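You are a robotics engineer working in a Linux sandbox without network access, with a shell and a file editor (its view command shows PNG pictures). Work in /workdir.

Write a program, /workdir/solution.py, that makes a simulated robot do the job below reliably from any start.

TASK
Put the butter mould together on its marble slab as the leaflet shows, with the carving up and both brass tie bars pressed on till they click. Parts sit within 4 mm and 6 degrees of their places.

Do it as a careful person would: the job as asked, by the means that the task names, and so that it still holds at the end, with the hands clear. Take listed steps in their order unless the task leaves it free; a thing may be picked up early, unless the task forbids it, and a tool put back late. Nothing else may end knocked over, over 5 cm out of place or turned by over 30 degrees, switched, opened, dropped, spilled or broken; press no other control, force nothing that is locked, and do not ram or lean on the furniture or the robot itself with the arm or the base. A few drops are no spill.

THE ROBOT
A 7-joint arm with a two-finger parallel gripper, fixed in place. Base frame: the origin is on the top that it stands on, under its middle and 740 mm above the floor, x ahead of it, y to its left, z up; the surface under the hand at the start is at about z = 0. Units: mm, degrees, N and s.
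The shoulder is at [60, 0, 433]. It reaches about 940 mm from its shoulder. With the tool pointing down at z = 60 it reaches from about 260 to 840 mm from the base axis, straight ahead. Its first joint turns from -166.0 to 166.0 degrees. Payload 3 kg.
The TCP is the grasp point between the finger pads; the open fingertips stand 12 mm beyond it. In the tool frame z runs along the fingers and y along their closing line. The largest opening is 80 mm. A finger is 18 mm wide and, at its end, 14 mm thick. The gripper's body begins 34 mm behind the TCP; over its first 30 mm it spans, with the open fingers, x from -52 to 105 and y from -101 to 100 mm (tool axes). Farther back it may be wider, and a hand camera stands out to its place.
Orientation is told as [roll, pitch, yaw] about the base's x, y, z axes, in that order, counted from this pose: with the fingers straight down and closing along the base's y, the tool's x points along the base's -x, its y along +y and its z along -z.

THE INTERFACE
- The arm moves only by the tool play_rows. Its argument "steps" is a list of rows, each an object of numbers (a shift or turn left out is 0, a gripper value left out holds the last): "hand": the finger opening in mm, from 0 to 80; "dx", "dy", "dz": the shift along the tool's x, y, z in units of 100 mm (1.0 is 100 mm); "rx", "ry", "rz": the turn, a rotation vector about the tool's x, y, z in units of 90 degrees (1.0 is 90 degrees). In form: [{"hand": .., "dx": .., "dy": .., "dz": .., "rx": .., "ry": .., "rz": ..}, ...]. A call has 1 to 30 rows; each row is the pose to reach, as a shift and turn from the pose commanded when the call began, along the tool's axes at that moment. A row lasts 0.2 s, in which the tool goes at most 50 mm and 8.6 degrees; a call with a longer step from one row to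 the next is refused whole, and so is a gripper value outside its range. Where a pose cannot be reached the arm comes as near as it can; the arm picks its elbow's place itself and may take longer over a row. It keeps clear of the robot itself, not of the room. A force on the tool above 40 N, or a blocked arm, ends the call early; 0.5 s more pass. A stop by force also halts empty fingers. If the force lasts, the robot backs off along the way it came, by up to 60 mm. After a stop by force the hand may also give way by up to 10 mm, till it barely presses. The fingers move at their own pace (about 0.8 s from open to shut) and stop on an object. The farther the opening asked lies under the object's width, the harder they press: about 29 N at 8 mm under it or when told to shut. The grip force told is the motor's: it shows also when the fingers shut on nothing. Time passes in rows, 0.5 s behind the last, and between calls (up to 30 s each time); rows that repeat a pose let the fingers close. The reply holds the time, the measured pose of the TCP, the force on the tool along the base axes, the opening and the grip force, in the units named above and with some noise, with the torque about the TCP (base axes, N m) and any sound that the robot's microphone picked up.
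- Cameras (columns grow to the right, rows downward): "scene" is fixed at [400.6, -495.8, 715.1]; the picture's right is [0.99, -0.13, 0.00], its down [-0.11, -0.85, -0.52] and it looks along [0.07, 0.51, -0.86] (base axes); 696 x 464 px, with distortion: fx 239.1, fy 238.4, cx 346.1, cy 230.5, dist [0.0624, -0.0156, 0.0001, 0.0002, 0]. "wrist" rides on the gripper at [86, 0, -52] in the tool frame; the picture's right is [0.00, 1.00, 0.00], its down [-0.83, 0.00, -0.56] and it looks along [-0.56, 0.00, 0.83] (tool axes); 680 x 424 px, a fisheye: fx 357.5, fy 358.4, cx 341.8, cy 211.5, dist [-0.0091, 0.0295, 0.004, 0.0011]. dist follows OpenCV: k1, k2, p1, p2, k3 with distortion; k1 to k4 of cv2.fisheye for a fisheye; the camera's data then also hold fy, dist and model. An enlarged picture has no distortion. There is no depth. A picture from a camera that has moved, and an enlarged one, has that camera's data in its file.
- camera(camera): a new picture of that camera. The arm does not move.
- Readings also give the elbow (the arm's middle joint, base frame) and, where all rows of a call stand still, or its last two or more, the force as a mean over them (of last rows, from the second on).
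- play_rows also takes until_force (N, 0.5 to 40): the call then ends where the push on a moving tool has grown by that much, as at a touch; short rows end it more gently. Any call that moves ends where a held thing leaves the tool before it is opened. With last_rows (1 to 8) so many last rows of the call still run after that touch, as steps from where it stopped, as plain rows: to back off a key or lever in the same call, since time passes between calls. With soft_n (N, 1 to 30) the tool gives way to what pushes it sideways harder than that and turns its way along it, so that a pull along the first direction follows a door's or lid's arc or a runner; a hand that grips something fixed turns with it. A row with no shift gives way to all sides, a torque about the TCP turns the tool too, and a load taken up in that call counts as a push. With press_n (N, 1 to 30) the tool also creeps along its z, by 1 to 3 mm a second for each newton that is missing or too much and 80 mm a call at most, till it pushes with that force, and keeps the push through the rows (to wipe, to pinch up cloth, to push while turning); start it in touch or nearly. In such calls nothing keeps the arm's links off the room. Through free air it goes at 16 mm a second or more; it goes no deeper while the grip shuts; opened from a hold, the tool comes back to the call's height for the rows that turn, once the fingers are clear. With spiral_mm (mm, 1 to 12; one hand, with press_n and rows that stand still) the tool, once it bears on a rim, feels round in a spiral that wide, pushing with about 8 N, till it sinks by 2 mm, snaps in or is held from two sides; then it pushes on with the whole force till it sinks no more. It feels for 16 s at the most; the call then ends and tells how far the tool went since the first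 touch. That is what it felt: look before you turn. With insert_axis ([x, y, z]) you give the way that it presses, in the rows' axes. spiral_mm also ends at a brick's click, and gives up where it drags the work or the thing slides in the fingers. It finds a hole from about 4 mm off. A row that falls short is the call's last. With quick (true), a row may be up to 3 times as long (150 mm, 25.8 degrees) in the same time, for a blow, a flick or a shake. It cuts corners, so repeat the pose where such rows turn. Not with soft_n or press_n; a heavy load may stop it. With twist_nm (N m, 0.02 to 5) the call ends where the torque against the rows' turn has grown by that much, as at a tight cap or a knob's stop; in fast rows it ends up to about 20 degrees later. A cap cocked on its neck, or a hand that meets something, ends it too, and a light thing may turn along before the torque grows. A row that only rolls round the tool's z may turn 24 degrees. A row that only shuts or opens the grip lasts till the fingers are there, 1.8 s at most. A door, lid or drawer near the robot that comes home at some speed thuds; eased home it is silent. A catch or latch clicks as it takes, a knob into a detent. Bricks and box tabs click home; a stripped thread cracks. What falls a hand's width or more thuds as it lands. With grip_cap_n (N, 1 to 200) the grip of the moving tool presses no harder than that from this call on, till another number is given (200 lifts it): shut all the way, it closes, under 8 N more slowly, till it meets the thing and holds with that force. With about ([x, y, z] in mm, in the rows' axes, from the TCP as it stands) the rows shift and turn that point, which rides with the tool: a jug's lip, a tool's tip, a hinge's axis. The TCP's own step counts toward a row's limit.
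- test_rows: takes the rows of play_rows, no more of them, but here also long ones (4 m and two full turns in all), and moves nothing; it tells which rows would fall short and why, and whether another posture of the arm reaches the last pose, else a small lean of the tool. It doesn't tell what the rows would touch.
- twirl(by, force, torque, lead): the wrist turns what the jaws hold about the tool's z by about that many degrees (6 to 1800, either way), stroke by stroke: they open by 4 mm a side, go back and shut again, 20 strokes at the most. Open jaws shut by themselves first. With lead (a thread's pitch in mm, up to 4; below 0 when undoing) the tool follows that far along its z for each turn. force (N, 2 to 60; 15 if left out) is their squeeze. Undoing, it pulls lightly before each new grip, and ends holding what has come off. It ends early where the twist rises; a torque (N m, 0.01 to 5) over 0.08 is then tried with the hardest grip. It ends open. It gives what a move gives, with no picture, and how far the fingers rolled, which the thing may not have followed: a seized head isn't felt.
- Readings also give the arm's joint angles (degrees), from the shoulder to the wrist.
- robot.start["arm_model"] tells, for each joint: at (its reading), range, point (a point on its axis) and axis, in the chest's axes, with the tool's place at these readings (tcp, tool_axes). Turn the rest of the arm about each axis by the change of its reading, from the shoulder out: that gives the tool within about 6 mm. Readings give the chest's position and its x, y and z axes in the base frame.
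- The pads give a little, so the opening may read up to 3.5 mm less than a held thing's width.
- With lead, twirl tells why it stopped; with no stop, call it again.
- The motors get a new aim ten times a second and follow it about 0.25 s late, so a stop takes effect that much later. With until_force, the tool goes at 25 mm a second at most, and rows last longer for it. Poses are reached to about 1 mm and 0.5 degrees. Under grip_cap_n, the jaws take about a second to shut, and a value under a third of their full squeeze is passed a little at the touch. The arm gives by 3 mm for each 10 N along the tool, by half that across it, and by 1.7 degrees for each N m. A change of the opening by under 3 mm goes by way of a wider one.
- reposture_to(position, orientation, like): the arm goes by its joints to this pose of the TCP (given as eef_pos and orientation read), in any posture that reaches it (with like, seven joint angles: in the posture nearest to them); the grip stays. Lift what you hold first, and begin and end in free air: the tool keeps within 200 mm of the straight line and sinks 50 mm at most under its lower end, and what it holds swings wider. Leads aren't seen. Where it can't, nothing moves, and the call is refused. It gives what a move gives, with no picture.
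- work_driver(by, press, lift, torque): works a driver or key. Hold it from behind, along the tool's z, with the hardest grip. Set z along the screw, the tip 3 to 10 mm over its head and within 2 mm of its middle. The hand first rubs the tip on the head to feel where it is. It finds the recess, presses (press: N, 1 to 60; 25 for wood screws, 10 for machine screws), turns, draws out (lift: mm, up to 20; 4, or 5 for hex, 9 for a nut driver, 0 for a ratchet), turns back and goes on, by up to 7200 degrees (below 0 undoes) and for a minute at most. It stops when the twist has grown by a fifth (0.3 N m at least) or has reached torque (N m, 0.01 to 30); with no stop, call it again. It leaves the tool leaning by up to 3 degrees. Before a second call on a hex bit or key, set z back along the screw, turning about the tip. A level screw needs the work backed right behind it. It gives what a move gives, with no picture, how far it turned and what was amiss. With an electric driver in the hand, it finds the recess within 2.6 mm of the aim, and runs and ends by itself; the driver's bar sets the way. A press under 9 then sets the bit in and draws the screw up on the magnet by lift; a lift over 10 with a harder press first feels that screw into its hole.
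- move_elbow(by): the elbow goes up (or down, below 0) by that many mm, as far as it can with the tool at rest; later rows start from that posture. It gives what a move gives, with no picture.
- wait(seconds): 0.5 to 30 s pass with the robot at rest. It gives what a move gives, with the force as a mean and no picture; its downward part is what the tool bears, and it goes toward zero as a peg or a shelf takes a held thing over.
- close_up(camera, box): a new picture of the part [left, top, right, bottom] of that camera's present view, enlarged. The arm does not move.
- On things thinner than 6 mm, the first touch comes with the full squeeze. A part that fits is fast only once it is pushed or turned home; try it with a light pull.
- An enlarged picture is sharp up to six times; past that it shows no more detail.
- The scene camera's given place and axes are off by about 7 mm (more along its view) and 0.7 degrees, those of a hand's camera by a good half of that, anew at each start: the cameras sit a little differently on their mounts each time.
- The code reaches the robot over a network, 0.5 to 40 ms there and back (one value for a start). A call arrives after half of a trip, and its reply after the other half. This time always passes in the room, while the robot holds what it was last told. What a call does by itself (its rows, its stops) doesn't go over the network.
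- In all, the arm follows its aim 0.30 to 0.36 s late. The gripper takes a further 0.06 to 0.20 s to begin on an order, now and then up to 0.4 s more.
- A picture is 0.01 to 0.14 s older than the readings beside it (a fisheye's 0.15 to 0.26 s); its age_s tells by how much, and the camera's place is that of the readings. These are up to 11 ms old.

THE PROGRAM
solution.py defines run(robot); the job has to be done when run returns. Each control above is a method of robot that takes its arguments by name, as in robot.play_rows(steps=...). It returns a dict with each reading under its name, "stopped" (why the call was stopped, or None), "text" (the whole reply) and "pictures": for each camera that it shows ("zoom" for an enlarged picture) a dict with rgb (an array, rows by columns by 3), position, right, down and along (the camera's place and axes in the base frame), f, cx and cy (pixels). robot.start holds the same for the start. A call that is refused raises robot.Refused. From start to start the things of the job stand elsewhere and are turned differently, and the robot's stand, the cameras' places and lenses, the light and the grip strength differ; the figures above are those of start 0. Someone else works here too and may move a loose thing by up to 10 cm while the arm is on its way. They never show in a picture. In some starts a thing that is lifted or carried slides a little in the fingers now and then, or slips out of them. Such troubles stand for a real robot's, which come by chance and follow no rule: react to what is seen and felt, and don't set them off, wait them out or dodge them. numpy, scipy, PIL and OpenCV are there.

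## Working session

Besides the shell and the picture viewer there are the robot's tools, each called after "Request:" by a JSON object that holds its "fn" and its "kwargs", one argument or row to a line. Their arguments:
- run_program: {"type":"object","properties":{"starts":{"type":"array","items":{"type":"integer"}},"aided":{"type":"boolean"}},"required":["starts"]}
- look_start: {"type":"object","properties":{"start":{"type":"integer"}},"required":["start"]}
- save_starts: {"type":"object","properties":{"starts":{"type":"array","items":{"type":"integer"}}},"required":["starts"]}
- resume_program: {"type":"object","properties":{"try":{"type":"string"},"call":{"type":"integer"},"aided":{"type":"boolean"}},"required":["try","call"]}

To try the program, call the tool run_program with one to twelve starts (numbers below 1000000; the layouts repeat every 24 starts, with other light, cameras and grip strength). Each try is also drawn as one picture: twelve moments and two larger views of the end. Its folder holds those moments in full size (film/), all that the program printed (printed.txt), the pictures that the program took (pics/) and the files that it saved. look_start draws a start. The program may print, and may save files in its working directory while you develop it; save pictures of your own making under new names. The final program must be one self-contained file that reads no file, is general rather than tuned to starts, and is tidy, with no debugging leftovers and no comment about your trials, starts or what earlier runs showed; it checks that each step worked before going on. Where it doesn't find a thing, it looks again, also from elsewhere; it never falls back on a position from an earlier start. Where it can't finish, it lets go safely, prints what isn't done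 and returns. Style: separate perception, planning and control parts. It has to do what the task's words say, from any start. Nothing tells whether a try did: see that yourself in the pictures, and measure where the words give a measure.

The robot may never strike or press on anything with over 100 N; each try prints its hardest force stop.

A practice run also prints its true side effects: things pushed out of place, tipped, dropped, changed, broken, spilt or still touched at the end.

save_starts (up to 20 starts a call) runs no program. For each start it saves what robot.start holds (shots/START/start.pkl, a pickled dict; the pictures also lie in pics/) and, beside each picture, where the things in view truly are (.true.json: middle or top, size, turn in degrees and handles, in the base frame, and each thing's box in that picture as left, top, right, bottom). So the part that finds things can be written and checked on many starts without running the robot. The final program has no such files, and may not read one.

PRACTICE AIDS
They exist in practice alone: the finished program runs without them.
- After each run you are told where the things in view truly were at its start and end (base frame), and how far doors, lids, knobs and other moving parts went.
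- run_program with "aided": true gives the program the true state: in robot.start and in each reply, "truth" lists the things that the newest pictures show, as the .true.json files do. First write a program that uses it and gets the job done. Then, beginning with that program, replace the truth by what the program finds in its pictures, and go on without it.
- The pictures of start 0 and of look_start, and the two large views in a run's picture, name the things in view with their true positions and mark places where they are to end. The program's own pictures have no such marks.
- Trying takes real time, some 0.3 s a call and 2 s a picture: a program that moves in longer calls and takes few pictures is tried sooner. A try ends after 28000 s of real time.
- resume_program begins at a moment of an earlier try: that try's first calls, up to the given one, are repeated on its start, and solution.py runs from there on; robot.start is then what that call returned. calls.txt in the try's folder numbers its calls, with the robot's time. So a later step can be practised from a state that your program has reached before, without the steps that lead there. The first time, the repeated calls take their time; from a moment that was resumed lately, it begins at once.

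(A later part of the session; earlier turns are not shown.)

```bash
cd /workdir; ls; wc -l src/*.py; cat src/a_geometry.py src/b_models.py
```

```text
cal.pkl
colstat.py
dev.py
dev_col.py
dev_det.py
dev_dims.py
dev_dims2.py
dev_fit0.py
dev_fit1.py
dev_looks.py
dev_maps.py
dev_plan.py
dev_press.py
dev_probe.py
explore_survey.py
kin0.py
lib0.py
mont.py
phys1.py
pics
probe1.py
runs
shots
showsurvey.py
solution.py
src
start0
summ.py
v
  137 src/a_geometry.py
  136 src/b_models.py
  288 src/c_vision.py
  275 src/d_scene.py
  344 src/e_planning.py
   73 src/f_control.py
 1253 total
"""Assembles the butter mould on its marble slab, in the order of the leaflet.

The file has five parts: geometry and part models, perception, planning, control, and the job itself.
Lengths are in mm, angles in degrees, forces in N.  A pose is a 4x4 matrix in the base frame.
"""
import copy
import itertools
from dataclasses import dataclass, field

import cv2
import numpy as np
from scipy import fft, ndimage
from scipy.spatial.transform import Rotation

# ======================================================================================
# Geometry
# ======================================================================================

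TOOL_DOWN = np.diag([-1.0, 1.0, -1.0, 1.0])
UP = np.array([0.0, 0.0, 1.0])


def shift(x=0.0, y=0.0, z=0.0):
    pose = np.eye(4)
    pose[:3, 3] = x, y, z
    return pose


def turn(x=0.0, y=0.0, z=0.0):
    """The pose turned by a rotation vector."""
    pose = np.eye(4)
    pose[:3, :3] = cv2.Rodrigues(np.radians([x, y, z]))[0]
    return pose


def flat_pose(x, y, z, yaw):
    return shift(x, y, z) @ turn(z=yaw)


def nudge(twist):
    """The pose for three shifts and a rotation vector."""
    return shift(*twist[:3]) @ turn(*twist[3:])


def inverse(pose):
    back = np.eye(4)
    back[:3, :3] = pose[:3, :3].T
    back[:3, 3] = -pose[:3, :3].T @ pose[:3, 3]
    return back


def transform(pose, points):
    return np.asarray(points, float) @ pose[:3, :3].T + pose[:3, 3]


def rotation_vector(pose):
    return Rotation.from_matrix(pose[:3, :3]).as_rotvec(degrees=True)


def yaw_of(pose):
    return np.degrees(np.arctan2(pose[1, 0], pose[0, 0]))


def wrap(angle, period=360.0):
    return (angle + period / 2) % period - period / 2


def gap(first, second):
    """Distance and angle between two poses."""
    step = inverse(first) @ second
    return np.linalg.norm(step[:3, 3]), np.linalg.norm(rotation_vector(step))


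def blend(first, second, share):
    step = inverse(first) @ second
    return first @ shift(*(share * step[:3, 3])) @ turn(*(share * rotation_vector(step)))


def unit(vectors):
    vectors = np.asarray(vectors, float)
    return vectors / np.maximum(np.linalg.norm(vectors, axis=-1, keepdims=True), 1e-9)


@dataclass
class Box:
    """A block with its middle at the origin of `pose`."""
    pose: np.ndarray
    half: np.ndarray

    @staticmethod
    def spanning(xs, ys, zs):
        low, high = np.array([sorted(xs), sorted(ys), sorted(zs)], float).T
        return Box(shift(*(low + high) / 2), (high - low) / 2)

    def moved(self, pose):
        return Box(pose @ self.pose, self.half)

    def corners(self):
        return transform(self.pose, np.array(list(itertools.product((-1, 1), repeat=3))) * self.half)

    def distance(self, points):
        """Signed distance of the points from the surface."""
        beyond = np.abs(transform(inverse(self.pose), points)) - self.half
        return np.linalg.norm(np.maximum(beyond, 0), axis=-1) + np.minimum(beyond.max(axis=-1), 0)

    def hides(self, eye, points, margin):
        """Which of the points lie behind the block, grown by `margin`, as seen from `eye`."""
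        back = inverse(self.pose)
        origin = transform(back, eye)
        ray = transform(back, points) - origin
        ray[np.abs(ray) < 1e-9] = 1e-9
        first, second = (-self.half - margin - origin) / ray, (self.half + margin - origin) / ray
        enter = np.maximum.reduce(np.moveaxis(np.minimum(first, second), -1, 0).copy())
        leave = np.minimum.reduce(np.moveaxis(np.maximum(first, second), -1, 0).copy())
        return (enter < leave) & (enter < 1) & (leave > 0)


def moved(blocks, pose):
    return [block.moved(pose) for block in blocks]


def separation(first, second):
    """A lower bound on the distance between two lists of blocks; negative where they overlap."""
    if not first or not second:
        return np.inf
    poses = [np.array([block.pose for block in blocks]) for blocks in (first, second)]
    halves = [np.array([block.half for block in blocks]) for blocks in (first, second)]
    own, other = np.broadcast_arrays(poses[0][:, None, :3, :3].swapaxes(-1, -2),
                                     poses[1][None, :, :3, :3].swapaxes(-1, -2))
    crossed = np.cross(own[:, :, :, None], other[:, :, None]).reshape(len(first), len(second), 9, 3)
    axes = np.concatenate([own, other, crossed], axis=2)
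    length = np.linalg.norm(axes, axis=-1)
    offset = poses[1][None, :, None, :3, 3] - poses[0][:, None, None, :3, 3]
    apart = np.abs((axes * offset).sum(axis=-1))
    apart -= (np.abs(axes @ own.swapaxes(-1, -2)) * halves[0][:, None, None]).sum(axis=-1)
    apart -= (np.abs(axes @ other.swapaxes(-1, -2)) * halves[1][None, :, None]).sum(axis=-1)
    return np.where(length > 1e-3, apart / np.maximum(length, 1e-3), -np.inf).max(axis=-1).min()


# ======================================================================================
# Models.  A part's frame has its origin in the middle of its underside, x along its length.
# ======================================================================================

SLAB_TOP = 24.0
PLATE_HEIGHT = 16.0
BOARD_HEIGHT = 52.0
STAND_FLOOR = 6.0
POST_X, POST_Y, POST_TOP = 75.0, 39.0, 85.0
GROOVE_X = 60.0
KNOB_HEIGHT, KNOB_RADIUS = 61.0, 15.0
EDGE_SPACING = 2.0


@dataclass(eq=False)
class Shape:
    """A thing's size, colour and solid blocks, and the lines that pictures are matched against.

    Each entry of `edges` is a point, the edge's direction and the normals of its two faces.
    Each entry of `rods` is a point on the axis of an upright round rod, and the rod's radius.
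    """
    name: str
    size: tuple
    material: str
    blocks: list
    rounding: float = 0.3
    edges: np.ndarray = field(default_factory=lambda: np.zeros((0, 4, 3)))
    rods: np.ndarray = field(default_factory=lambda: np.zeros((0, 4)))

    def add_edge(self, start, end, face, other_face):
        start, end = np.array(start, float), np.array(end, float)
        count = max(1, int(np.linalg.norm(end - start) / EDGE_SPACING))
        points = start + np.outer((np.arange(count) + 0.5) / count, end - start)
        self.edges = np.r_[self.edges, [[point, unit(end - start), face, other_face] for point in points]]

    def add_prism(self, outline, low, high):
        """The edges of an upright prism over a counter-clockwise outline."""
        corners = np.array([(x, y, 0.0) for x, y in outline])
        normals = np.cross(unit(np.roll(corners, -1, axis=0) - corners), UP)
        for i, corner in enumerate(corners):
            following = corners[(i + 1) % len(corners)]
            inset = unit(following - corner) * 0.5
            self.add_edge(corner + inset + high * UP, following - inset + high * UP, UP, normals[i])
            self.add_edge(corner + inset + low * UP, following - inset + low * UP, -UP, normals[i])
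            if np.cross(normals[i - 1], normals[i])[2] > 0:
                self.add_edge(corner + (low + 1) * UP, corner + (high - 1) * UP, normals[i - 1], normals[i])

    def add_drawing(self, outline, height):
        """Lines on a level face."""
        corners = np.array([(x, y, height) for x, y in outline], float)
        for corner, following in zip(corners, np.roll(corners, -1, axis=0)):
            self.add_edge(corner, following, UP, UP)

    def add_rod(self, x, y, radius, low, high):
        self.rods = np.r_[self.rods, [(x, y, z, radius) for z in np.arange(low, high, EDGE_SPACING)]]


def rectangle(length, width):
    return [(x * length / 2, y * width / 2) for x, y in ((-1, -1), (1, -1), (1, 1), (-1, 1))]


def block_shape(name, length, width, height, material, rounding=0.3, outline=None):
    block = Box.spanning((-length / 2, length / 2), (-width / 2, width / 2), (0, height))
    shape = Shape(name, (length, width, height), material, [block], rounding)
    shape.add_prism(outline or rectangle(length, width), 0, height)
    return shape


def slab_shape():
    shape = block_shape("marble slab", 220, 140, SLAB_TOP, "marble", 1.5)
    for x, y in rectangle(2 * POST_X, 2 * POST_Y):
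        shape.blocks.append(Box.spanning((x - 3, x + 3), (y - 3, y + 3), (SLAB_TOP, POST_TOP)))
        shape.add_rod(x, y, 3.0, POST_TOP - 40, POST_TOP - 4)
    return shape


def plate_shape():
    """A carved line runs round the top."""
    shape = block_shape("carved plate", 108, 58, PLATE_HEIGHT, "wood")
    shape.add_drawing(rectangle(99.8, 49.4), PLATE_HEIGHT)
    shape.add_drawing(rectangle(97.0, 46.6), PLATE_HEIGHT)
    return shape


def side_board_shape():
    """The grooves are in the +y face; the holes for the posts are countersunk."""
    inner, outer = GROOVE_X - 5.8, GROOVE_X + 5.8
    half = [(85, -9), (85, 9), (outer, 9), (outer, 4), (inner, 4), (inner, 9)]
    shape = block_shape("side board", 170, 18, BOARD_HEIGHT, "wood", outline=half + [(-x, y) for x, y in half[::-1]])
    lands = ((-85, -outer), (-inner, inner), (outer, 85))
    shape.blocks = [Box.spanning(xs, ys, (0, BOARD_HEIGHT))
                    for xs, ys in [((-85, 85), (-9, 4))] + [(land, (-9, 9)) for land in lands]]
    angles = np.radians(np.arange(0, 360, 30))
    for x in (-POST_X, POST_X):
        shape.add_drawing(zip(x + 4.9 * np.cos(angles), 4.9 * np.sin(angles)), BOARD_HEIGHT)
    return shape


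def press_shape():
    shape = block_shape("butter press", 107, 57, 10, "wood", 0.8)
    shape.blocks += [Box.spanning((-r, r), (-r, r), zs) for r, zs in ((9, (10, 48)), (KNOB_RADIUS, (48, 74)))]
    return shape


SLAB = slab_shape()
PLATE = plate_shape()
SIDE = side_board_shape()
END = block_shape("end board", 68, 10, BOARD_HEIGHT, "dark wood")
BAR = block_shape("tie bar", 96, 16, 16, "brass")
PRESS = press_shape()
STAND = block_shape("board stand", 190, 90, 18, "any wood")

# The leaflet's frame has its origin in the middle of its foot line; it leans back toward +y, where the wall is.
LEAFLET = Shape("leaflet", (420, 190, 265), "paper",
                [Box.spanning((-210, 210), (0, 100), (0, 306)).moved(turn(x=-30)),
                 Box.spanning((-210, 210), (130, 200), (0, 265)),
                 Box.spanning((-1500, 1500), (212, 600), (0, 360))])

# The hand is given in the tool frame, the robot's foot in the base frame.
FINGERTIP = 12.0
WIDEST = 80.0
CAMERA = shift(86, 0, -52) @ turn(y=-34.1) @ turn(z=90)
HAND_BODY = [Box.spanning((-24, 24), (-101, 101), (-60, -34)), Box.spanning((-32, 32), (-101, 101), (-100, -60)),
             Box.spanning((-52, -30), (-18, 18), (-102, -56)), Box.spanning((72, 106), (-14, 14), (-80, -42)),
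             Box.spanning((30, 90), (-10, 10), (-102, -66)), Box.spanning((-46, 46), (-104, 104), (-150, -100))]
ROBOT_FOOT = [Box.spanning((-215, 146), (-130, 215), (75, 100)), Box.spanning((-100, 100), (-100, 100), (0, 75)),
              Box.spanning((-100, 148), (-95, 95), (100, 400))]
TABLE = Box.spanning((-2000, 2000), (-2000, 2000), (-100, 0))


def finger_blocks(opening):
    layers = ((14, FINGERTIP, -12), (20, -12, -22), (26, -22, -34))
    return [Box.spanning((-9, 9), (side * opening / 2, side * (opening / 2 + thickness)), (low, high))
            for side in (-1, 1) for thickness, low, high in layers]
```

```bash
cd /workdir; cat src/c_vision.py
```

```text
# ======================================================================================
# Perception: pictures, colours and edge matching
# ======================================================================================


class Lens:
    """What is learnt about one camera during the job: its mounting error and its colour cast."""

    def __init__(self):
        self.mount = np.zeros(6)
        self.table = np.log([84.0, 96.0, 82.0])

    def learn_table(self, views):
        logs = np.log(np.concatenate([view.rgb[::4, ::4].reshape(-1, 3) for view in views]) + 4)
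        green = (logs[:, 0] < logs[:, 1] - 0.04) & (logs[:, 2] < logs[:, 1] + 0.02)
        if green.any():
            level = np.median(logs[green, 1])
            self.table = level + np.median(logs[green] - logs[green, 1:2], axis=0)


class View:
    """One picture with its camera."""

    def __init__(self, picture, lens, covers=()):
        self.lens = lens
        self.covers = list(covers)
        self.rgb = cv2.GaussianBlur(np.asarray(picture["rgb"], np.float32), (0, 0), 0.7)
        self.height, self.width = self.rgb.shape[:2]
        self.focal = np.array([picture["f"], picture.get("fy", picture["f"])], float)
        self.centre = np.array([picture["cx"], picture["cy"]], float)
        self.fisheye = np.array(picture["dist"], float) if picture.get("model") == "fisheye" else None
        left, _, right = np.linalg.svd(np.column_stack([picture["right"], picture["down"], picture["along"]]))
        self.given = shift(*picture["position"])
        self.given[:3, :3] = left @ right

    def behind(self, blocks):
        """The same view with more things in the way."""
        view = copy.copy(self)
        view.covers = self.covers + list(blocks)
        return view

    def pose(self, mount=None):
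        return self.given @ nudge(self.lens.mount if mount is None else mount)

    def eye(self):
        return self.pose()[:3, 3]

    def project(self, points, mount=None):
        local = transform(inverse(self.pose(mount)), points)
        depth = np.maximum(local[..., 2:], 1e-3)
        if self.fisheye is None:
            return self.centre + self.focal * local[..., :2] / depth
        radius = np.maximum(np.linalg.norm(local[..., :2], axis=-1, keepdims=True), 1e-6)
        angle = np.arctan2(radius, depth)
        bent = angle * (1 + sum(k * angle ** (2 * i + 2) for i, k in enumerate(self.fisheye)))
        return self.centre + self.focal * local[..., :2] * bent / radius

    def contains(self, pixels, border=2.0):
        return ((pixels >= border) & (pixels <= np.array([self.width, self.height]) - 1 - border)).all(axis=-1)

    def sees(self, points, blocks=(), margin=1.0):
        seen = self.contains(self.project(points))
        eye = self.eye()
        for block in itertools.chain(self.covers, blocks):
            seen &= ~block.hides(eye, points, margin)
        return seen

    def colours(self, pixels):
        """The colours at a two-dimensional array of pixel places."""
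        return cv2.remap(self.rgb, pixels.astype(np.float32), None, cv2.INTER_LINEAR, borderMode=cv2.BORDER_REPLICATE)


def ramp(value, low, high):
    return np.clip((value - low) / (high - low), 0, 1)


def likeness(material, colours, lens):
    """How much (0 to 1) the colours look like a material, judged against the green of the table."""
    red, light, blue = np.moveaxis(np.log(colours + 4) - lens.table.astype(np.float32), -1, 0)
    red, blue = red - light, blue - light
    glare = ramp(np.maximum(colours[..., 0], colours[..., 1]), 235, 250)
    if material == "table":
        return ramp(red, 0.11, 0.06) * ramp(blue, -0.2, -0.12) * (1 - glare)
    if material == "marble":
        return ramp(red, 0.04, 0.1) * ramp(red, 0.28, 0.22) * ramp(blue, 0.0, 0.06)
    if material == "paper":
        return ramp(red, 0.07, 0.11) * ramp(red, 0.28, 0.22) * ramp(blue, -0.08, -0.02) * ramp(light, -0.1, 0.2)
    if material == "brass":
        return ramp(red, 0.0, 0.1) * ramp(blue, -0.16, -0.26)
    if material == "dark wood":
        return ramp(red, 0.18, 0.26) * ramp(red + 2 * blue, 0.05, 0.35) * ramp(light, 0.25, -0.05)
    wood = np.maximum(ramp(red, 0.18, 0.26), glare * ramp(blue, 0.12, 0.05)) * ramp(blue, -0.3, -0.2)
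    return wood * ramp(light, -0.1, 0.2) if material == "light wood" else wood


class EdgeProbe:
    """How strongly a picture changes along a line across each visible edge point of a part."""

    STEP = 0.5

    def __init__(self, view, shape, pose, reach, blocks=()):
        self.view = view
        eye = transform(inverse(pose), view.eye())
        lines = self._edges(shape, eye, view.focal[0]), self._rods(shape, eye)
        points, along, across, outline = (np.concatenate(part) for part in zip(*lines))
        keep = view.sees(transform(pose, points), blocks)
        self.points, self.outline = points[keep], outline[keep]
        self.count = len(self.points)
        if not self.count:
            return

        self.pixels = view.project(transform(pose, self.points))
        tangent = unit(view.project(transform(pose, self.points + along[keep])) - self.pixels)
        outward = view.project(transform(pose, self.points + across[keep])) - self.pixels
        self.normals = tangent[:, ::-1] * (-1, 1)
        self.scale = (self.normals * outward).sum(axis=1)
        self.normals *= np.sign(self.scale)[:, None]
        self.scale = np.abs(self.scale)
        self._measure(shape.material, tangent, reach)

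    @staticmethod
    def _edges(shape, eye, focal):
        """The edges that face the eye: points, directions, outward directions, and which are on the outline."""
        points, along, face, other = np.moveaxis(shape.edges, 1, 0)
        sight = unit(eye - points)
        facing = np.stack([(face * sight).sum(axis=1), (other * sight).sum(axis=1)])
        outline, drawn = facing.min(axis=0) <= 0, (face == other).all(axis=1)
        across = unit(np.cross(along, sight))
        across *= np.sign((across * (face + other)).sum(axis=1, keepdims=True) + 1e-9)
        keep = (facing.max(axis=0) > 0) & (np.abs((along * sight).sum(axis=1)) < 0.95)
        keep &= ~((facing > 0) & (facing < 0.06)).any(axis=0)
        keep &= ~drawn | (focal * facing[0] > 2.2 * np.linalg.norm(eye - points, axis=1))
        for block in shape.blocks:
            keep &= ~block.hides(eye, points, -0.2)
        rounded = shape.rounding * (np.where(outline[:, None], across, unit(face + other)) - face - other)
        return (points + rounded * ~drawn[:, None])[keep], along[keep], across[keep], outline[keep]

    @staticmethod
    def _rods(shape, eye):
        """The same for both flanks of the rods."""
        rods = shape.rods[np.abs(unit(eye - shape.rods[:, :3])[:, 2]) < 0.97]
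        across = unit(np.cross(UP, eye - rods[:, :3]))
        rods, across = np.r_[rods, rods], np.r_[across, -across]
        return rods[:, :3] + rods[:, 3:] * across, np.tile(UP, (len(rods), 1)), across, np.ones(len(rods), bool)

    def _measure(self, material, tangent, reach):
        """Edge strength (0 to 1) over the offsets, in pixels; the part's colour must lie just inside."""
        self.half = int(np.ceil((reach * self.scale.max() + 4) / self.STEP))
        self.offsets = np.arange(-self.half, self.half + 1) * self.STEP
        line = self.pixels[:, None] + self.offsets[:, None] * self.normals[:, None]
        colours = np.mean([self.view.colours(line + k * (self.scale[:, None] * tangent)[:, None])
                           for k in np.linspace(-0.8, 0.8, 5)], axis=0)
        change = ndimage.gaussian_filter1d(colours, 1.5, axis=1, order=1) / self.STEP
        grey = change.mean(axis=2, keepdims=True)
        self.change = np.linalg.norm(grey + 2.5 * (change - grey), axis=2) / np.sqrt(3)
        contrast = self.change / (20 + np.median(colours.mean(axis=2), axis=1, keepdims=True))
        inside = np.roll(likeness(material, colours, self.view.lens), 5, axis=1)
        self.strength = contrast ** 2 / (contrast ** 2 + 0.02 ** 2) * (0.25 + 0.75 * inside)
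        self.strength *= self.view.contains(line)
        self.peaks = (self.change >= np.roll(self.change, 1, axis=1)) & (self.change > np.roll(self.change, -1, axis=1))
        self.peaks[:, :2] = self.peaks[:, -2:] = False

    def displacement(self, pose, mount=None):
        """How far, in pixels, each edge point lies along its line when the part has this pose."""
        return ((self.view.project(transform(pose, self.points), mount) - self.pixels) * self.normals).sum(axis=1)

    def votes(self, displacements, slack):
        """Mean edge strength near the given displacements (one row of them for each trial pose)."""
        width = int(2 * slack * np.median(self.scale) / self.STEP) | 1
        ridge = ndimage.maximum_filter1d(self.strength * self.peaks, width, axis=1)
        ridge = ndimage.uniform_filter1d(ridge, width, axis=1)
        index = np.clip(np.rint(displacements / self.STEP).astype(int) + self.half, 0, 2 * self.half)
        return ridge[np.arange(self.count), index]

    def match(self, displacement, tolerance):
        """The offset and the strength of the best edge near each displacement."""
        spread = np.maximum(tolerance * self.scale, 1.0)[:, None]
        merit = self.peaks * self.strength * np.sqrt(self.change)
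        merit = merit * np.exp(-0.5 * ((self.offsets - displacement[:, None]) / spread) ** 2)
        rows, best = np.arange(self.count), np.clip(merit.argmax(axis=1), 1, 2 * self.half - 1)
        before, here, after = (self.change[rows, best + k] for k in (-1, 0, 1))
        fraction = np.clip(0.5 * (before - after) / np.minimum(before - 2 * here + after, -1e-6), -1, 1)
        found = self.offsets[best] + fraction * self.STEP
        near = np.clip(1 - ((found - displacement) / (2 * spread[:, 0])) ** 2, 0, 1) ** 2
        return found, self.strength[rows, best] * self.peaks[rows, best] * near


def slopes(function, size):
    """The value of a function at zero and its derivatives there."""
    value = function(np.zeros(size))
    return value, np.stack([(function(0.01 * step) - value) / 0.01 for step in np.eye(size)], axis=-1)


@dataclass
class Fit:
    pose: np.ndarray
    support: float = 0.0        # share of the visible edge points that found an edge in the pictures
    count: int = 0              # visible edge points
    doubt: float = np.inf       # how far the part's corners could be off, given the edges that were found


def make_probes(views, shape, pose, reach, blocks):
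    probes = (EdgeProbe(view, shape, pose, reach, blocks) for view in views)
    return [probe for probe in probes if probe.count]


def search_pose(shape, pose, views, ranges, blocks=()):
    """The pose, within `ranges` (three shifts and three turns of the part), whose edges get the most votes."""
    ranges = np.array(ranges, float)
    lever = np.r_[1, 1, 1, np.full(3, np.radians(shape.size[0] / 2))]
    travel = ranges * lever
    probes = make_probes(views, shape, pose, np.linalg.norm(travel[:3]) + travel[3:].max(), blocks)
    if not probes:
        return pose
    step = max(0.8, (np.prod(2 * travel[travel > 0]) / 6000) ** (1 / np.count_nonzero(travel)))
    axes = [np.linspace(-r, r, 2 * int(np.ceil(t / step)) + 1) for r, t in zip(ranges, travel)]
    trials = np.stack(np.meshgrid(*axes), axis=-1).reshape(-1, 6).astype(np.float32)
    votes = 0
    for probe in probes:
        _, slope = slopes(lambda twist: probe.displacement(pose @ nudge(twist)), 6)
        votes = votes + probe.votes(trials @ slope.T.astype(np.float32), 0.6 * step).sum(axis=1)
    votes = votes * (1 - 0.03 * np.linalg.norm(trials / np.maximum(ranges, 1e-6), axis=1))
    return pose @ nudge(trials[votes.argmax()].astype(float))


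def refine_pose(shape, pose, views, freedom, blocks=()):
    """Pulls the model's edges onto the pictures' edges; `freedom` is the expected error of each coordinate."""
    probes = make_probes(views, shape, pose, 4.0, blocks)
    if not probes:
        return Fit(pose)
    stiffness = np.diag(1 / np.maximum(np.array(freedom, float), 1e-3) ** 2)
    total = np.zeros(6)
    for tolerance in (1.5, 1.0, 0.7, 0.5, 0.4, 0.4):
        normal, pull, weights = stiffness.copy(), -stiffness @ total, []
        for probe in probes:
            value, slope = slopes(lambda twist: probe.displacement(pose @ nudge(twist)), 6)
            found, weight = probe.match(value, tolerance)
            weights.append(weight)
            weight = weight * np.where(probe.outline, 1.0, 0.5) / (1.0 + (0.7 * probe.scale) ** 2)
            normal += slope.T @ (slope * weight[:, None])
            pull += slope.T @ (weight * (found - value))
        twist = np.linalg.solve(normal, pull)
        pose, total = pose @ nudge(twist), total + twist
    lever = np.r_[1, 1, 1, np.full(3, np.radians(shape.size[0] / 2))]
    doubt = np.sqrt(np.diag(np.linalg.inv(normal))) * lever
    weights = np.concatenate(weights)
    return Fit(pose, float(weights.mean()), len(weights), float(doubt.max()))


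def fit_lying(shape, pose, views, reach, blocks=()):
    """Locates a part that rests level at a known height."""
    swing = min(20.0, 0.7 * np.degrees(reach / (shape.size[0] / 2)))
    pose = search_pose(shape, pose, views, (reach, reach, 0, 0, 0, swing), blocks)
    return refine_pose(shape, pose, views, (10, 10, 0, 0, 0, 10), blocks)


def calibrate_mount(lens, slab_pose, views, blocks=()):
    """Finds the camera's mounting error, and the slab's pose, from views of the slab from several sides."""
    stiffness = np.diag(1 / np.array([20, 20, 10, 4, 4, 8, 0.5, 0.5, 0.5]) ** 2)
    planar = [0, 1, 5]

    def displacement(probe, step):
        twist = np.zeros(6)
        twist[planar] = step[:3]
        return probe.displacement(slab_pose @ nudge(twist), lens.mount + step[3:])

    for tolerance in (2.0, 1.0, 0.6, 0.5, 0.5):
        normal, pull = stiffness.copy(), -stiffness @ np.r_[0, 0, 0, lens.mount]
        weights = []
        for view in views:
            guess = slab_pose
            if tolerance > 0.9:
                guess = search_pose(SLAB, guess, [view], (7 * tolerance, 7 * tolerance, 0, 0, 0, 2), blocks)
                guess = refine_pose(SLAB, guess, [view], (5, 5, 8, 0, 0, 2), blocks).pose
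            for probe in make_probes([view], SLAB, guess, 4.0, blocks):
                found, weight = probe.match(np.zeros(probe.count), min(tolerance, 1.0))
                weights.append(weight)
                weight = weight * np.where(probe.outline, 1.0, 0.3) / (1.0 + (0.7 * probe.scale) ** 2)
                value, slope = slopes(lambda step: displacement(probe, step), 9)
                normal += slope.T @ (slope * weight[:, None])
                pull += slope.T @ (weight * (found - value))
        step = np.linalg.solve(normal, pull)
        slab_pose = slab_pose @ flat_pose(step[0], step[1], 0, step[2])
        lens.mount = lens.mount + step[3:]
    weights = np.concatenate(weights)
    return Fit(slab_pose, float(weights.mean()), len(weights), 0.0)
```

```bash
cd /workdir; cat src/d_scene.py
```

```text
# ======================================================================================
# Perception: finding things and keeping track of them
# ======================================================================================


class Chart:
    """Several pictures merged into level maps of the table, one for each material and height."""

    CELL = 3.0
    COARSE = 4

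    def __init__(self, views, centre=(370, 0), reach=(630, 950)):
        self.views = views
        self.corner = np.array(centre[:2], float) - reach
        self.cells = [self.COARSE * int(2 * r / self.CELL / self.COARSE) for r in reach]
        lines = [low + self.CELL * (np.arange(0, n, self.COARSE) + (self.COARSE - 1) / 2)
                 for low, n in zip(self.corner, self.cells)]
        self.coarse = np.stack(np.meshgrid(*lines, [0.0]), axis=-1)[:, :, 0]
        self.lookups, self.masks, self.spaces = {}, {}, {}

    def samples(self, material, height):
        """For each view, the likeness of each cell, and whether the cell is in sight."""
        if height not in self.lookups:
            points = self.coarse + height * UP
            self.lookups[height] = [[cv2.resize(part.astype(np.float32), self.cells)
                                     for part in (view.project(points), view.sees(points, margin=3))]
                                    for view in self.views]
        if material not in self.masks:
            self.masks[material] = [likeness(material, view.rgb, view.lens) for view in self.views]
        found = [cv2.remap(mask, pixels, None, cv2.INTER_LINEAR)
                 for mask, (pixels, _) in zip(self.masks[material], self.lookups[height])]
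        return np.array(found), np.array([seen > 0.99 for _, seen in self.lookups[height]])

    def open_space(self, height):
        """Where some view sees through to the table."""
        if height not in self.spaces:
            found, seen = self.samples("table", height)
            self.spaces[height] = (found * seen).max(axis=0)
        return self.spaces[height]

    def layer(self, material, height):
        found, seen = self.samples(material, height)
        return (found * seen).sum(axis=0) / np.maximum(seen.sum(axis=0), 1) * (1 - self.open_space(height))

    def patch(self, yaw, radius, xs, ys):
        """A soft mask of a rectangle that is turned by `yaw`."""
        line = np.arange(-radius, radius + 1) * self.CELL
        x, y = np.meshgrid(line, line)
        cos, sin = np.cos(np.radians(yaw)), np.sin(np.radians(yaw))
        mask = 1.0
        for value, (low, high) in ((cos * x + sin * y, xs), (cos * y - sin * x, ys)):
            mask = mask * ramp(np.minimum(value - low, high - value), -self.CELL / 2, self.CELL / 2)
        return mask.astype(np.float32)

    def peaks(self, layer, regions, yaws, allowed=1.0):
        """The poses, best first, at which the weighted means of a layer over some rectangles add up highest."""
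        radius = int(max(np.hypot(np.abs(xs).max(), np.abs(ys).max()) for _, xs, ys in regions) / self.CELL) + 1
        best, best_yaw = np.full(layer.shape, -1.0, np.float32), np.zeros(layer.shape)
        size = [fft.next_fast_len(n + 2 * radius, real=True) for n in layer.shape]
        spectrum = fft.rfft2(layer.astype(np.float32), size)
        for yaw in yaws:
            patches = [(weight, self.patch(yaw, radius, xs, ys)) for weight, xs, ys in regions]
            kernel = sum(weight * patch / patch.sum() for weight, patch in patches)
            score = fft.irfft2(spectrum * fft.rfft2(kernel[::-1, ::-1], size), size)
            score = score[radius:radius + layer.shape[0], radius:radius + layer.shape[1]]
            best_yaw[score > best] = yaw
            best = np.maximum(best, score)
        best = best * allowed
        rows, columns = np.nonzero((best == ndimage.maximum_filter(best, 9)) & (best > 0.15))
        order = np.argsort(-best[rows, columns])[:12]
        return [(float(best[row, column]),
                 flat_pose(*(self.corner + self.CELL * np.array([column, row])), 0, best_yaw[row, column]))
                for row, column in zip(rows[order], columns[order])]

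    def footprints(self, layer, length, width):
        """Where a layer shows a free-standing rectangle of this size on the table."""
        x, y = length / 2, width / 2
        regions = [(1.0, (-x, x), (-y, y))]
        regions += [(-0.3, (-x, x), ys) for ys in ((y + 3, y + 12), (-y - 12, -y - 3))]
        regions += [(-0.2, xs, (-y, y)) for xs in ((x + 3, x + 12), (-x - 12, -x - 3))]
        table_near = ndimage.uniform_filter(self.open_space(0), int((length + 120) / self.CELL))
        return self.peaks(layer, regions, np.arange(0, 180, min(6.0, 600 / length)), ramp(table_near, 0.1, 0.25))

    def candidates(self, shape):
        """Likely poses of a thing that stands on the table or in the board stand, best first."""
        length, width, height = shape.size
        if shape is SIDE:
            layer = self.layer("light wood", height + 2) * (1 - self.open_space(20))
        elif shape is END:
            layer = np.minimum(self.layer("dark wood", height + 2), self.layer("dark wood", 28))
        else:
            material = "light wood" if shape.material == "wood" else shape.material
            layer = self.layer(material, min(height, 14) if shape is not SLAB else 20) * (1 - self.open_space(4))
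        return self.footprints(layer, length, width)

    def leaflet(self):
        """The leaflet's pose, from its foot line."""
        layer = (1 - self.open_space(0)) * ramp(ndimage.maximum_filter(self.layer("paper", 0), 5), 0.1, 0.5)
        regions = [(1.0, (-205, 205), (2, 45)), (-0.6, (-205, 205), (-25, -2)),
                   (-0.2, (215, 250), (2, 30)), (-0.2, (-250, -215), (2, 30))]
        table_near = ramp(ndimage.uniform_filter(self.open_space(0), 60), 0.05, 0.15)
        for score, pose in self.peaks(layer, regions, np.arange(0, 360, 3.0), table_near):
            if score > 0.5 and inverse(pose)[1, 3] < 0:
                return pose
        return None


@dataclass(eq=False)
class Thing:
    shape: Shape
    pose: np.ndarray
    seat: np.ndarray = None     # its pose in the slab's frame, once it is built in

    def blocks(self):
        return moved(self.shape.blocks, self.pose)

    def middle(self):
        return transform(self.pose, self.shape.size[2] / 2 * UP)


def nearest_views(views, point, count):
    seeing = [view for view in views if view.sees(point[None], margin=10)[0]]
    return sorted(seeing, key=lambda view: np.linalg.norm(view.eye() - point))[:count]


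def mean_colours(view, pose, spots, spread):
    """The mean colour round each of some spots on a level face, and whether all of them are in sight."""
    around = np.array([(x, y, 0) for x in (-spread, 0, spread) for y in (-spread, 0, spread)])
    points = transform(pose, np.array(spots, float)[:, None] + around)
    return view.colours(view.project(points)).mean(axis=1), view.sees(points).all()


def groove_evidence(pose, views):
    """Above zero if a side board's grooves are in the +y face of this pose, below zero if in the other."""
    evidence = 0.0
    for view, end in itertools.product(views, (-1, 1)):
        spots = [(end * x, side * 6.5, BOARD_HEIGHT) for side in (1, -1) for x in (GROOVE_X, GROOVE_X - 11)]
        colours, seen = mean_colours(view, pose, spots, 1.0)
        if seen:
            logs = np.log(colours + 4)
            closeness = 200 / np.linalg.norm(view.eye() - transform(pose, spots[0]))
            evidence += closeness ** 2 * (np.linalg.norm(logs[0] - logs[1]) - np.linalg.norm(logs[2] - logs[3]))
    return evidence


def knob_evidence(pose, views):
    """Near 1 if something wooden stands where the press has its knob, near 0 if some view sees past it."""
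    spots = [(x, y, KNOB_HEIGHT + 6) for x, y in rectangle(8, 8)]
    samples = [mean_colours(view, pose, spots, 2.0) + (view.lens,) for view in views]
    return min((likeness("wood", colours, lens).mean() for colours, seen, lens in samples if seen), default=0.5)


def carving_evidence(pose, views):
    """How much darker than the bare wood the two ears of corn of the carving are."""
    spots = [(x, y, PLATE_HEIGHT) for y in (0, -14, 14) for x in (-33, 33)]
    samples = [mean_colours(view, pose, spots, 2.5) for view in views]
    rows = [np.log(colours.mean(axis=1) + 4).reshape(3, 2) for colours, seen in samples if seen]
    return float(np.median([(row[1:].min(axis=0) - row[0]).min() for row in rows])) if rows else 0.0


class Scene:
    """What is known of the things on the table."""

    KIT = {SIDE: 2, END: 2, BAR: 2, PLATE: 1, PRESS: 1}
    SUPPORT = 0.45

    def __init__(self):
        self.slab = self.leaflet = self.stand = None
        self.parts = []

    def things(self):
        return [thing for thing in [self.slab, self.leaflet, self.stand] + self.parts if thing is not None]

    def obstacles(self, *without):
        return [block for thing in self.things() if thing not in without for block in thing.blocks()]

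    def loose(self, shape=None):
        return [part for part in self.parts if part.seat is None and shape in (None, part.shape)]

    def missing(self, shape):
        return self.KIT[shape] - sum(part.shape is shape for part in self.parts)

    def set_slab(self, pose):
        self.slab = self.slab or Thing(SLAB, pose)
        self.slab.pose = pose
        for part in self.parts:
            if part.seat is not None:
                part.pose = pose @ part.seat

    def find_leaflet(self, views):
        pose = Chart(views).leaflet()
        if pose is not None:
            self.leaflet = Thing(LEAFLET, pose)

    def find_slab(self, views):
        """Tells whether the slab was found."""
        for _, pose in Chart(self.screened(views)).candidates(SLAB)[:3]:
            fit = fit_lying(SLAB, pose, nearest_views(views, pose[:3, 3] + SLAB_TOP * UP, 1), 15)
            if fit.support > 0.35:
                if self.slab and np.dot(fit.pose[:3, 0], self.slab.pose[:3, 0]) < 0:
                    fit.pose = fit.pose @ turn(z=180)
                self.set_slab(fit.pose)
                return True
        return False

    def screened(self, views):
        """The views with the leaflet, whose drawings look like parts, blanked out."""
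        return [view.behind(self.leaflet.blocks()) for view in views] if self.leaflet else views

    def in_stand(self, pose):
        return self.stand is not None and self.stand.blocks()[0].distance(pose[:3, 3] * (1, 1, 0) + UP) < 0

    def find_parts(self, views, *area):
        """Adds the missing parts that the views show."""
        views = self.screened(views)
        chart = Chart(views, *area)
        if self.stand is None:
            self.find_stand(chart, views)
        for shape in (SIDE, END, BAR):
            if self.missing(shape):
                self.parts += self.confirm(shape, chart.candidates(shape), views, self.missing(shape))
        lacking = [shape for shape in (PLATE, PRESS) if self.missing(shape)]
        if lacking:
            found = self.confirm(PLATE, chart.candidates(PLATE), views, len(lacking))
            found.sort(key=lambda thing: self.press_evidence(thing.pose, views))
            if len(found) < len(lacking):
                lacking = [PRESS if self.press_evidence(thing.pose, views) > 0.5 else PLATE for thing in found]
            for shape, thing in zip(lacking, found):
                thing.shape = shape
                self.locate(thing, nearest_views(views, thing.middle(), 3), 5)
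                self.parts.append(thing)

    @staticmethod
    def press_evidence(pose, views):
        return knob_evidence(pose, views) - 3 * carving_evidence(pose, nearest_views(views, pose[:3, 3], 3))

    def find_stand(self, chart, views):
        for score, pose in chart.footprints(chart.layer("any wood", 14), *STAND.size[:2])[:1]:
            if score > 0.4:
                self.stand = Thing(STAND, pose)

    def confirm(self, shape, candidates, views, count):
        """The best candidates whose edges show in the pictures and that keep clear of known things."""
        ranked = []
        for score, pose in candidates[:count + 3]:
            thing = Thing(shape, pose @ shift(z=STAND_FLOOR * self.in_stand(pose)))
            if score > 0.4 * candidates[0][0] and separation(thing.blocks(), self.obstacles(self.stand)) > -6:
                fit = self.fit(thing, nearest_views(views, thing.middle(), 3), 8)
                if fit.support > 0.8 * self.SUPPORT:
                    ranked.append((score + fit.support, Thing(shape, fit.pose)))
        chosen = []
        for _, thing in sorted(ranked, key=lambda entry: -entry[0]):
            if all(separation(thing.blocks(), other.blocks()) > 2 for other in chosen):
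                chosen.append(thing)
        return chosen[:count]

    def fit(self, thing, views, reach):
        """Matches a thing, near where it is thought to be, against the views."""
        blocks = self.obstacles(thing, self.stand)
        if self.stand is not None and thing.pose[2, 3] > STAND_FLOOR / 2:
            blocks = blocks + self.stand.blocks()
        fit = fit_lying(thing.shape, thing.pose, views, reach, blocks)
        if thing.shape is SIDE and groove_evidence(fit.pose, views) < 0:
            fit = fit_lying(SIDE, fit.pose @ turn(z=180), views, 3, blocks)
        return fit

    def locate(self, thing, views, reach):
        """Updates a thing's pose; tells whether it was there."""
        fit = self.fit(thing, views, reach)
        there = fit.support > self.SUPPORT and fit.doubt < 2.5
        if there:
            thing.pose = fit.pose
        return there
```

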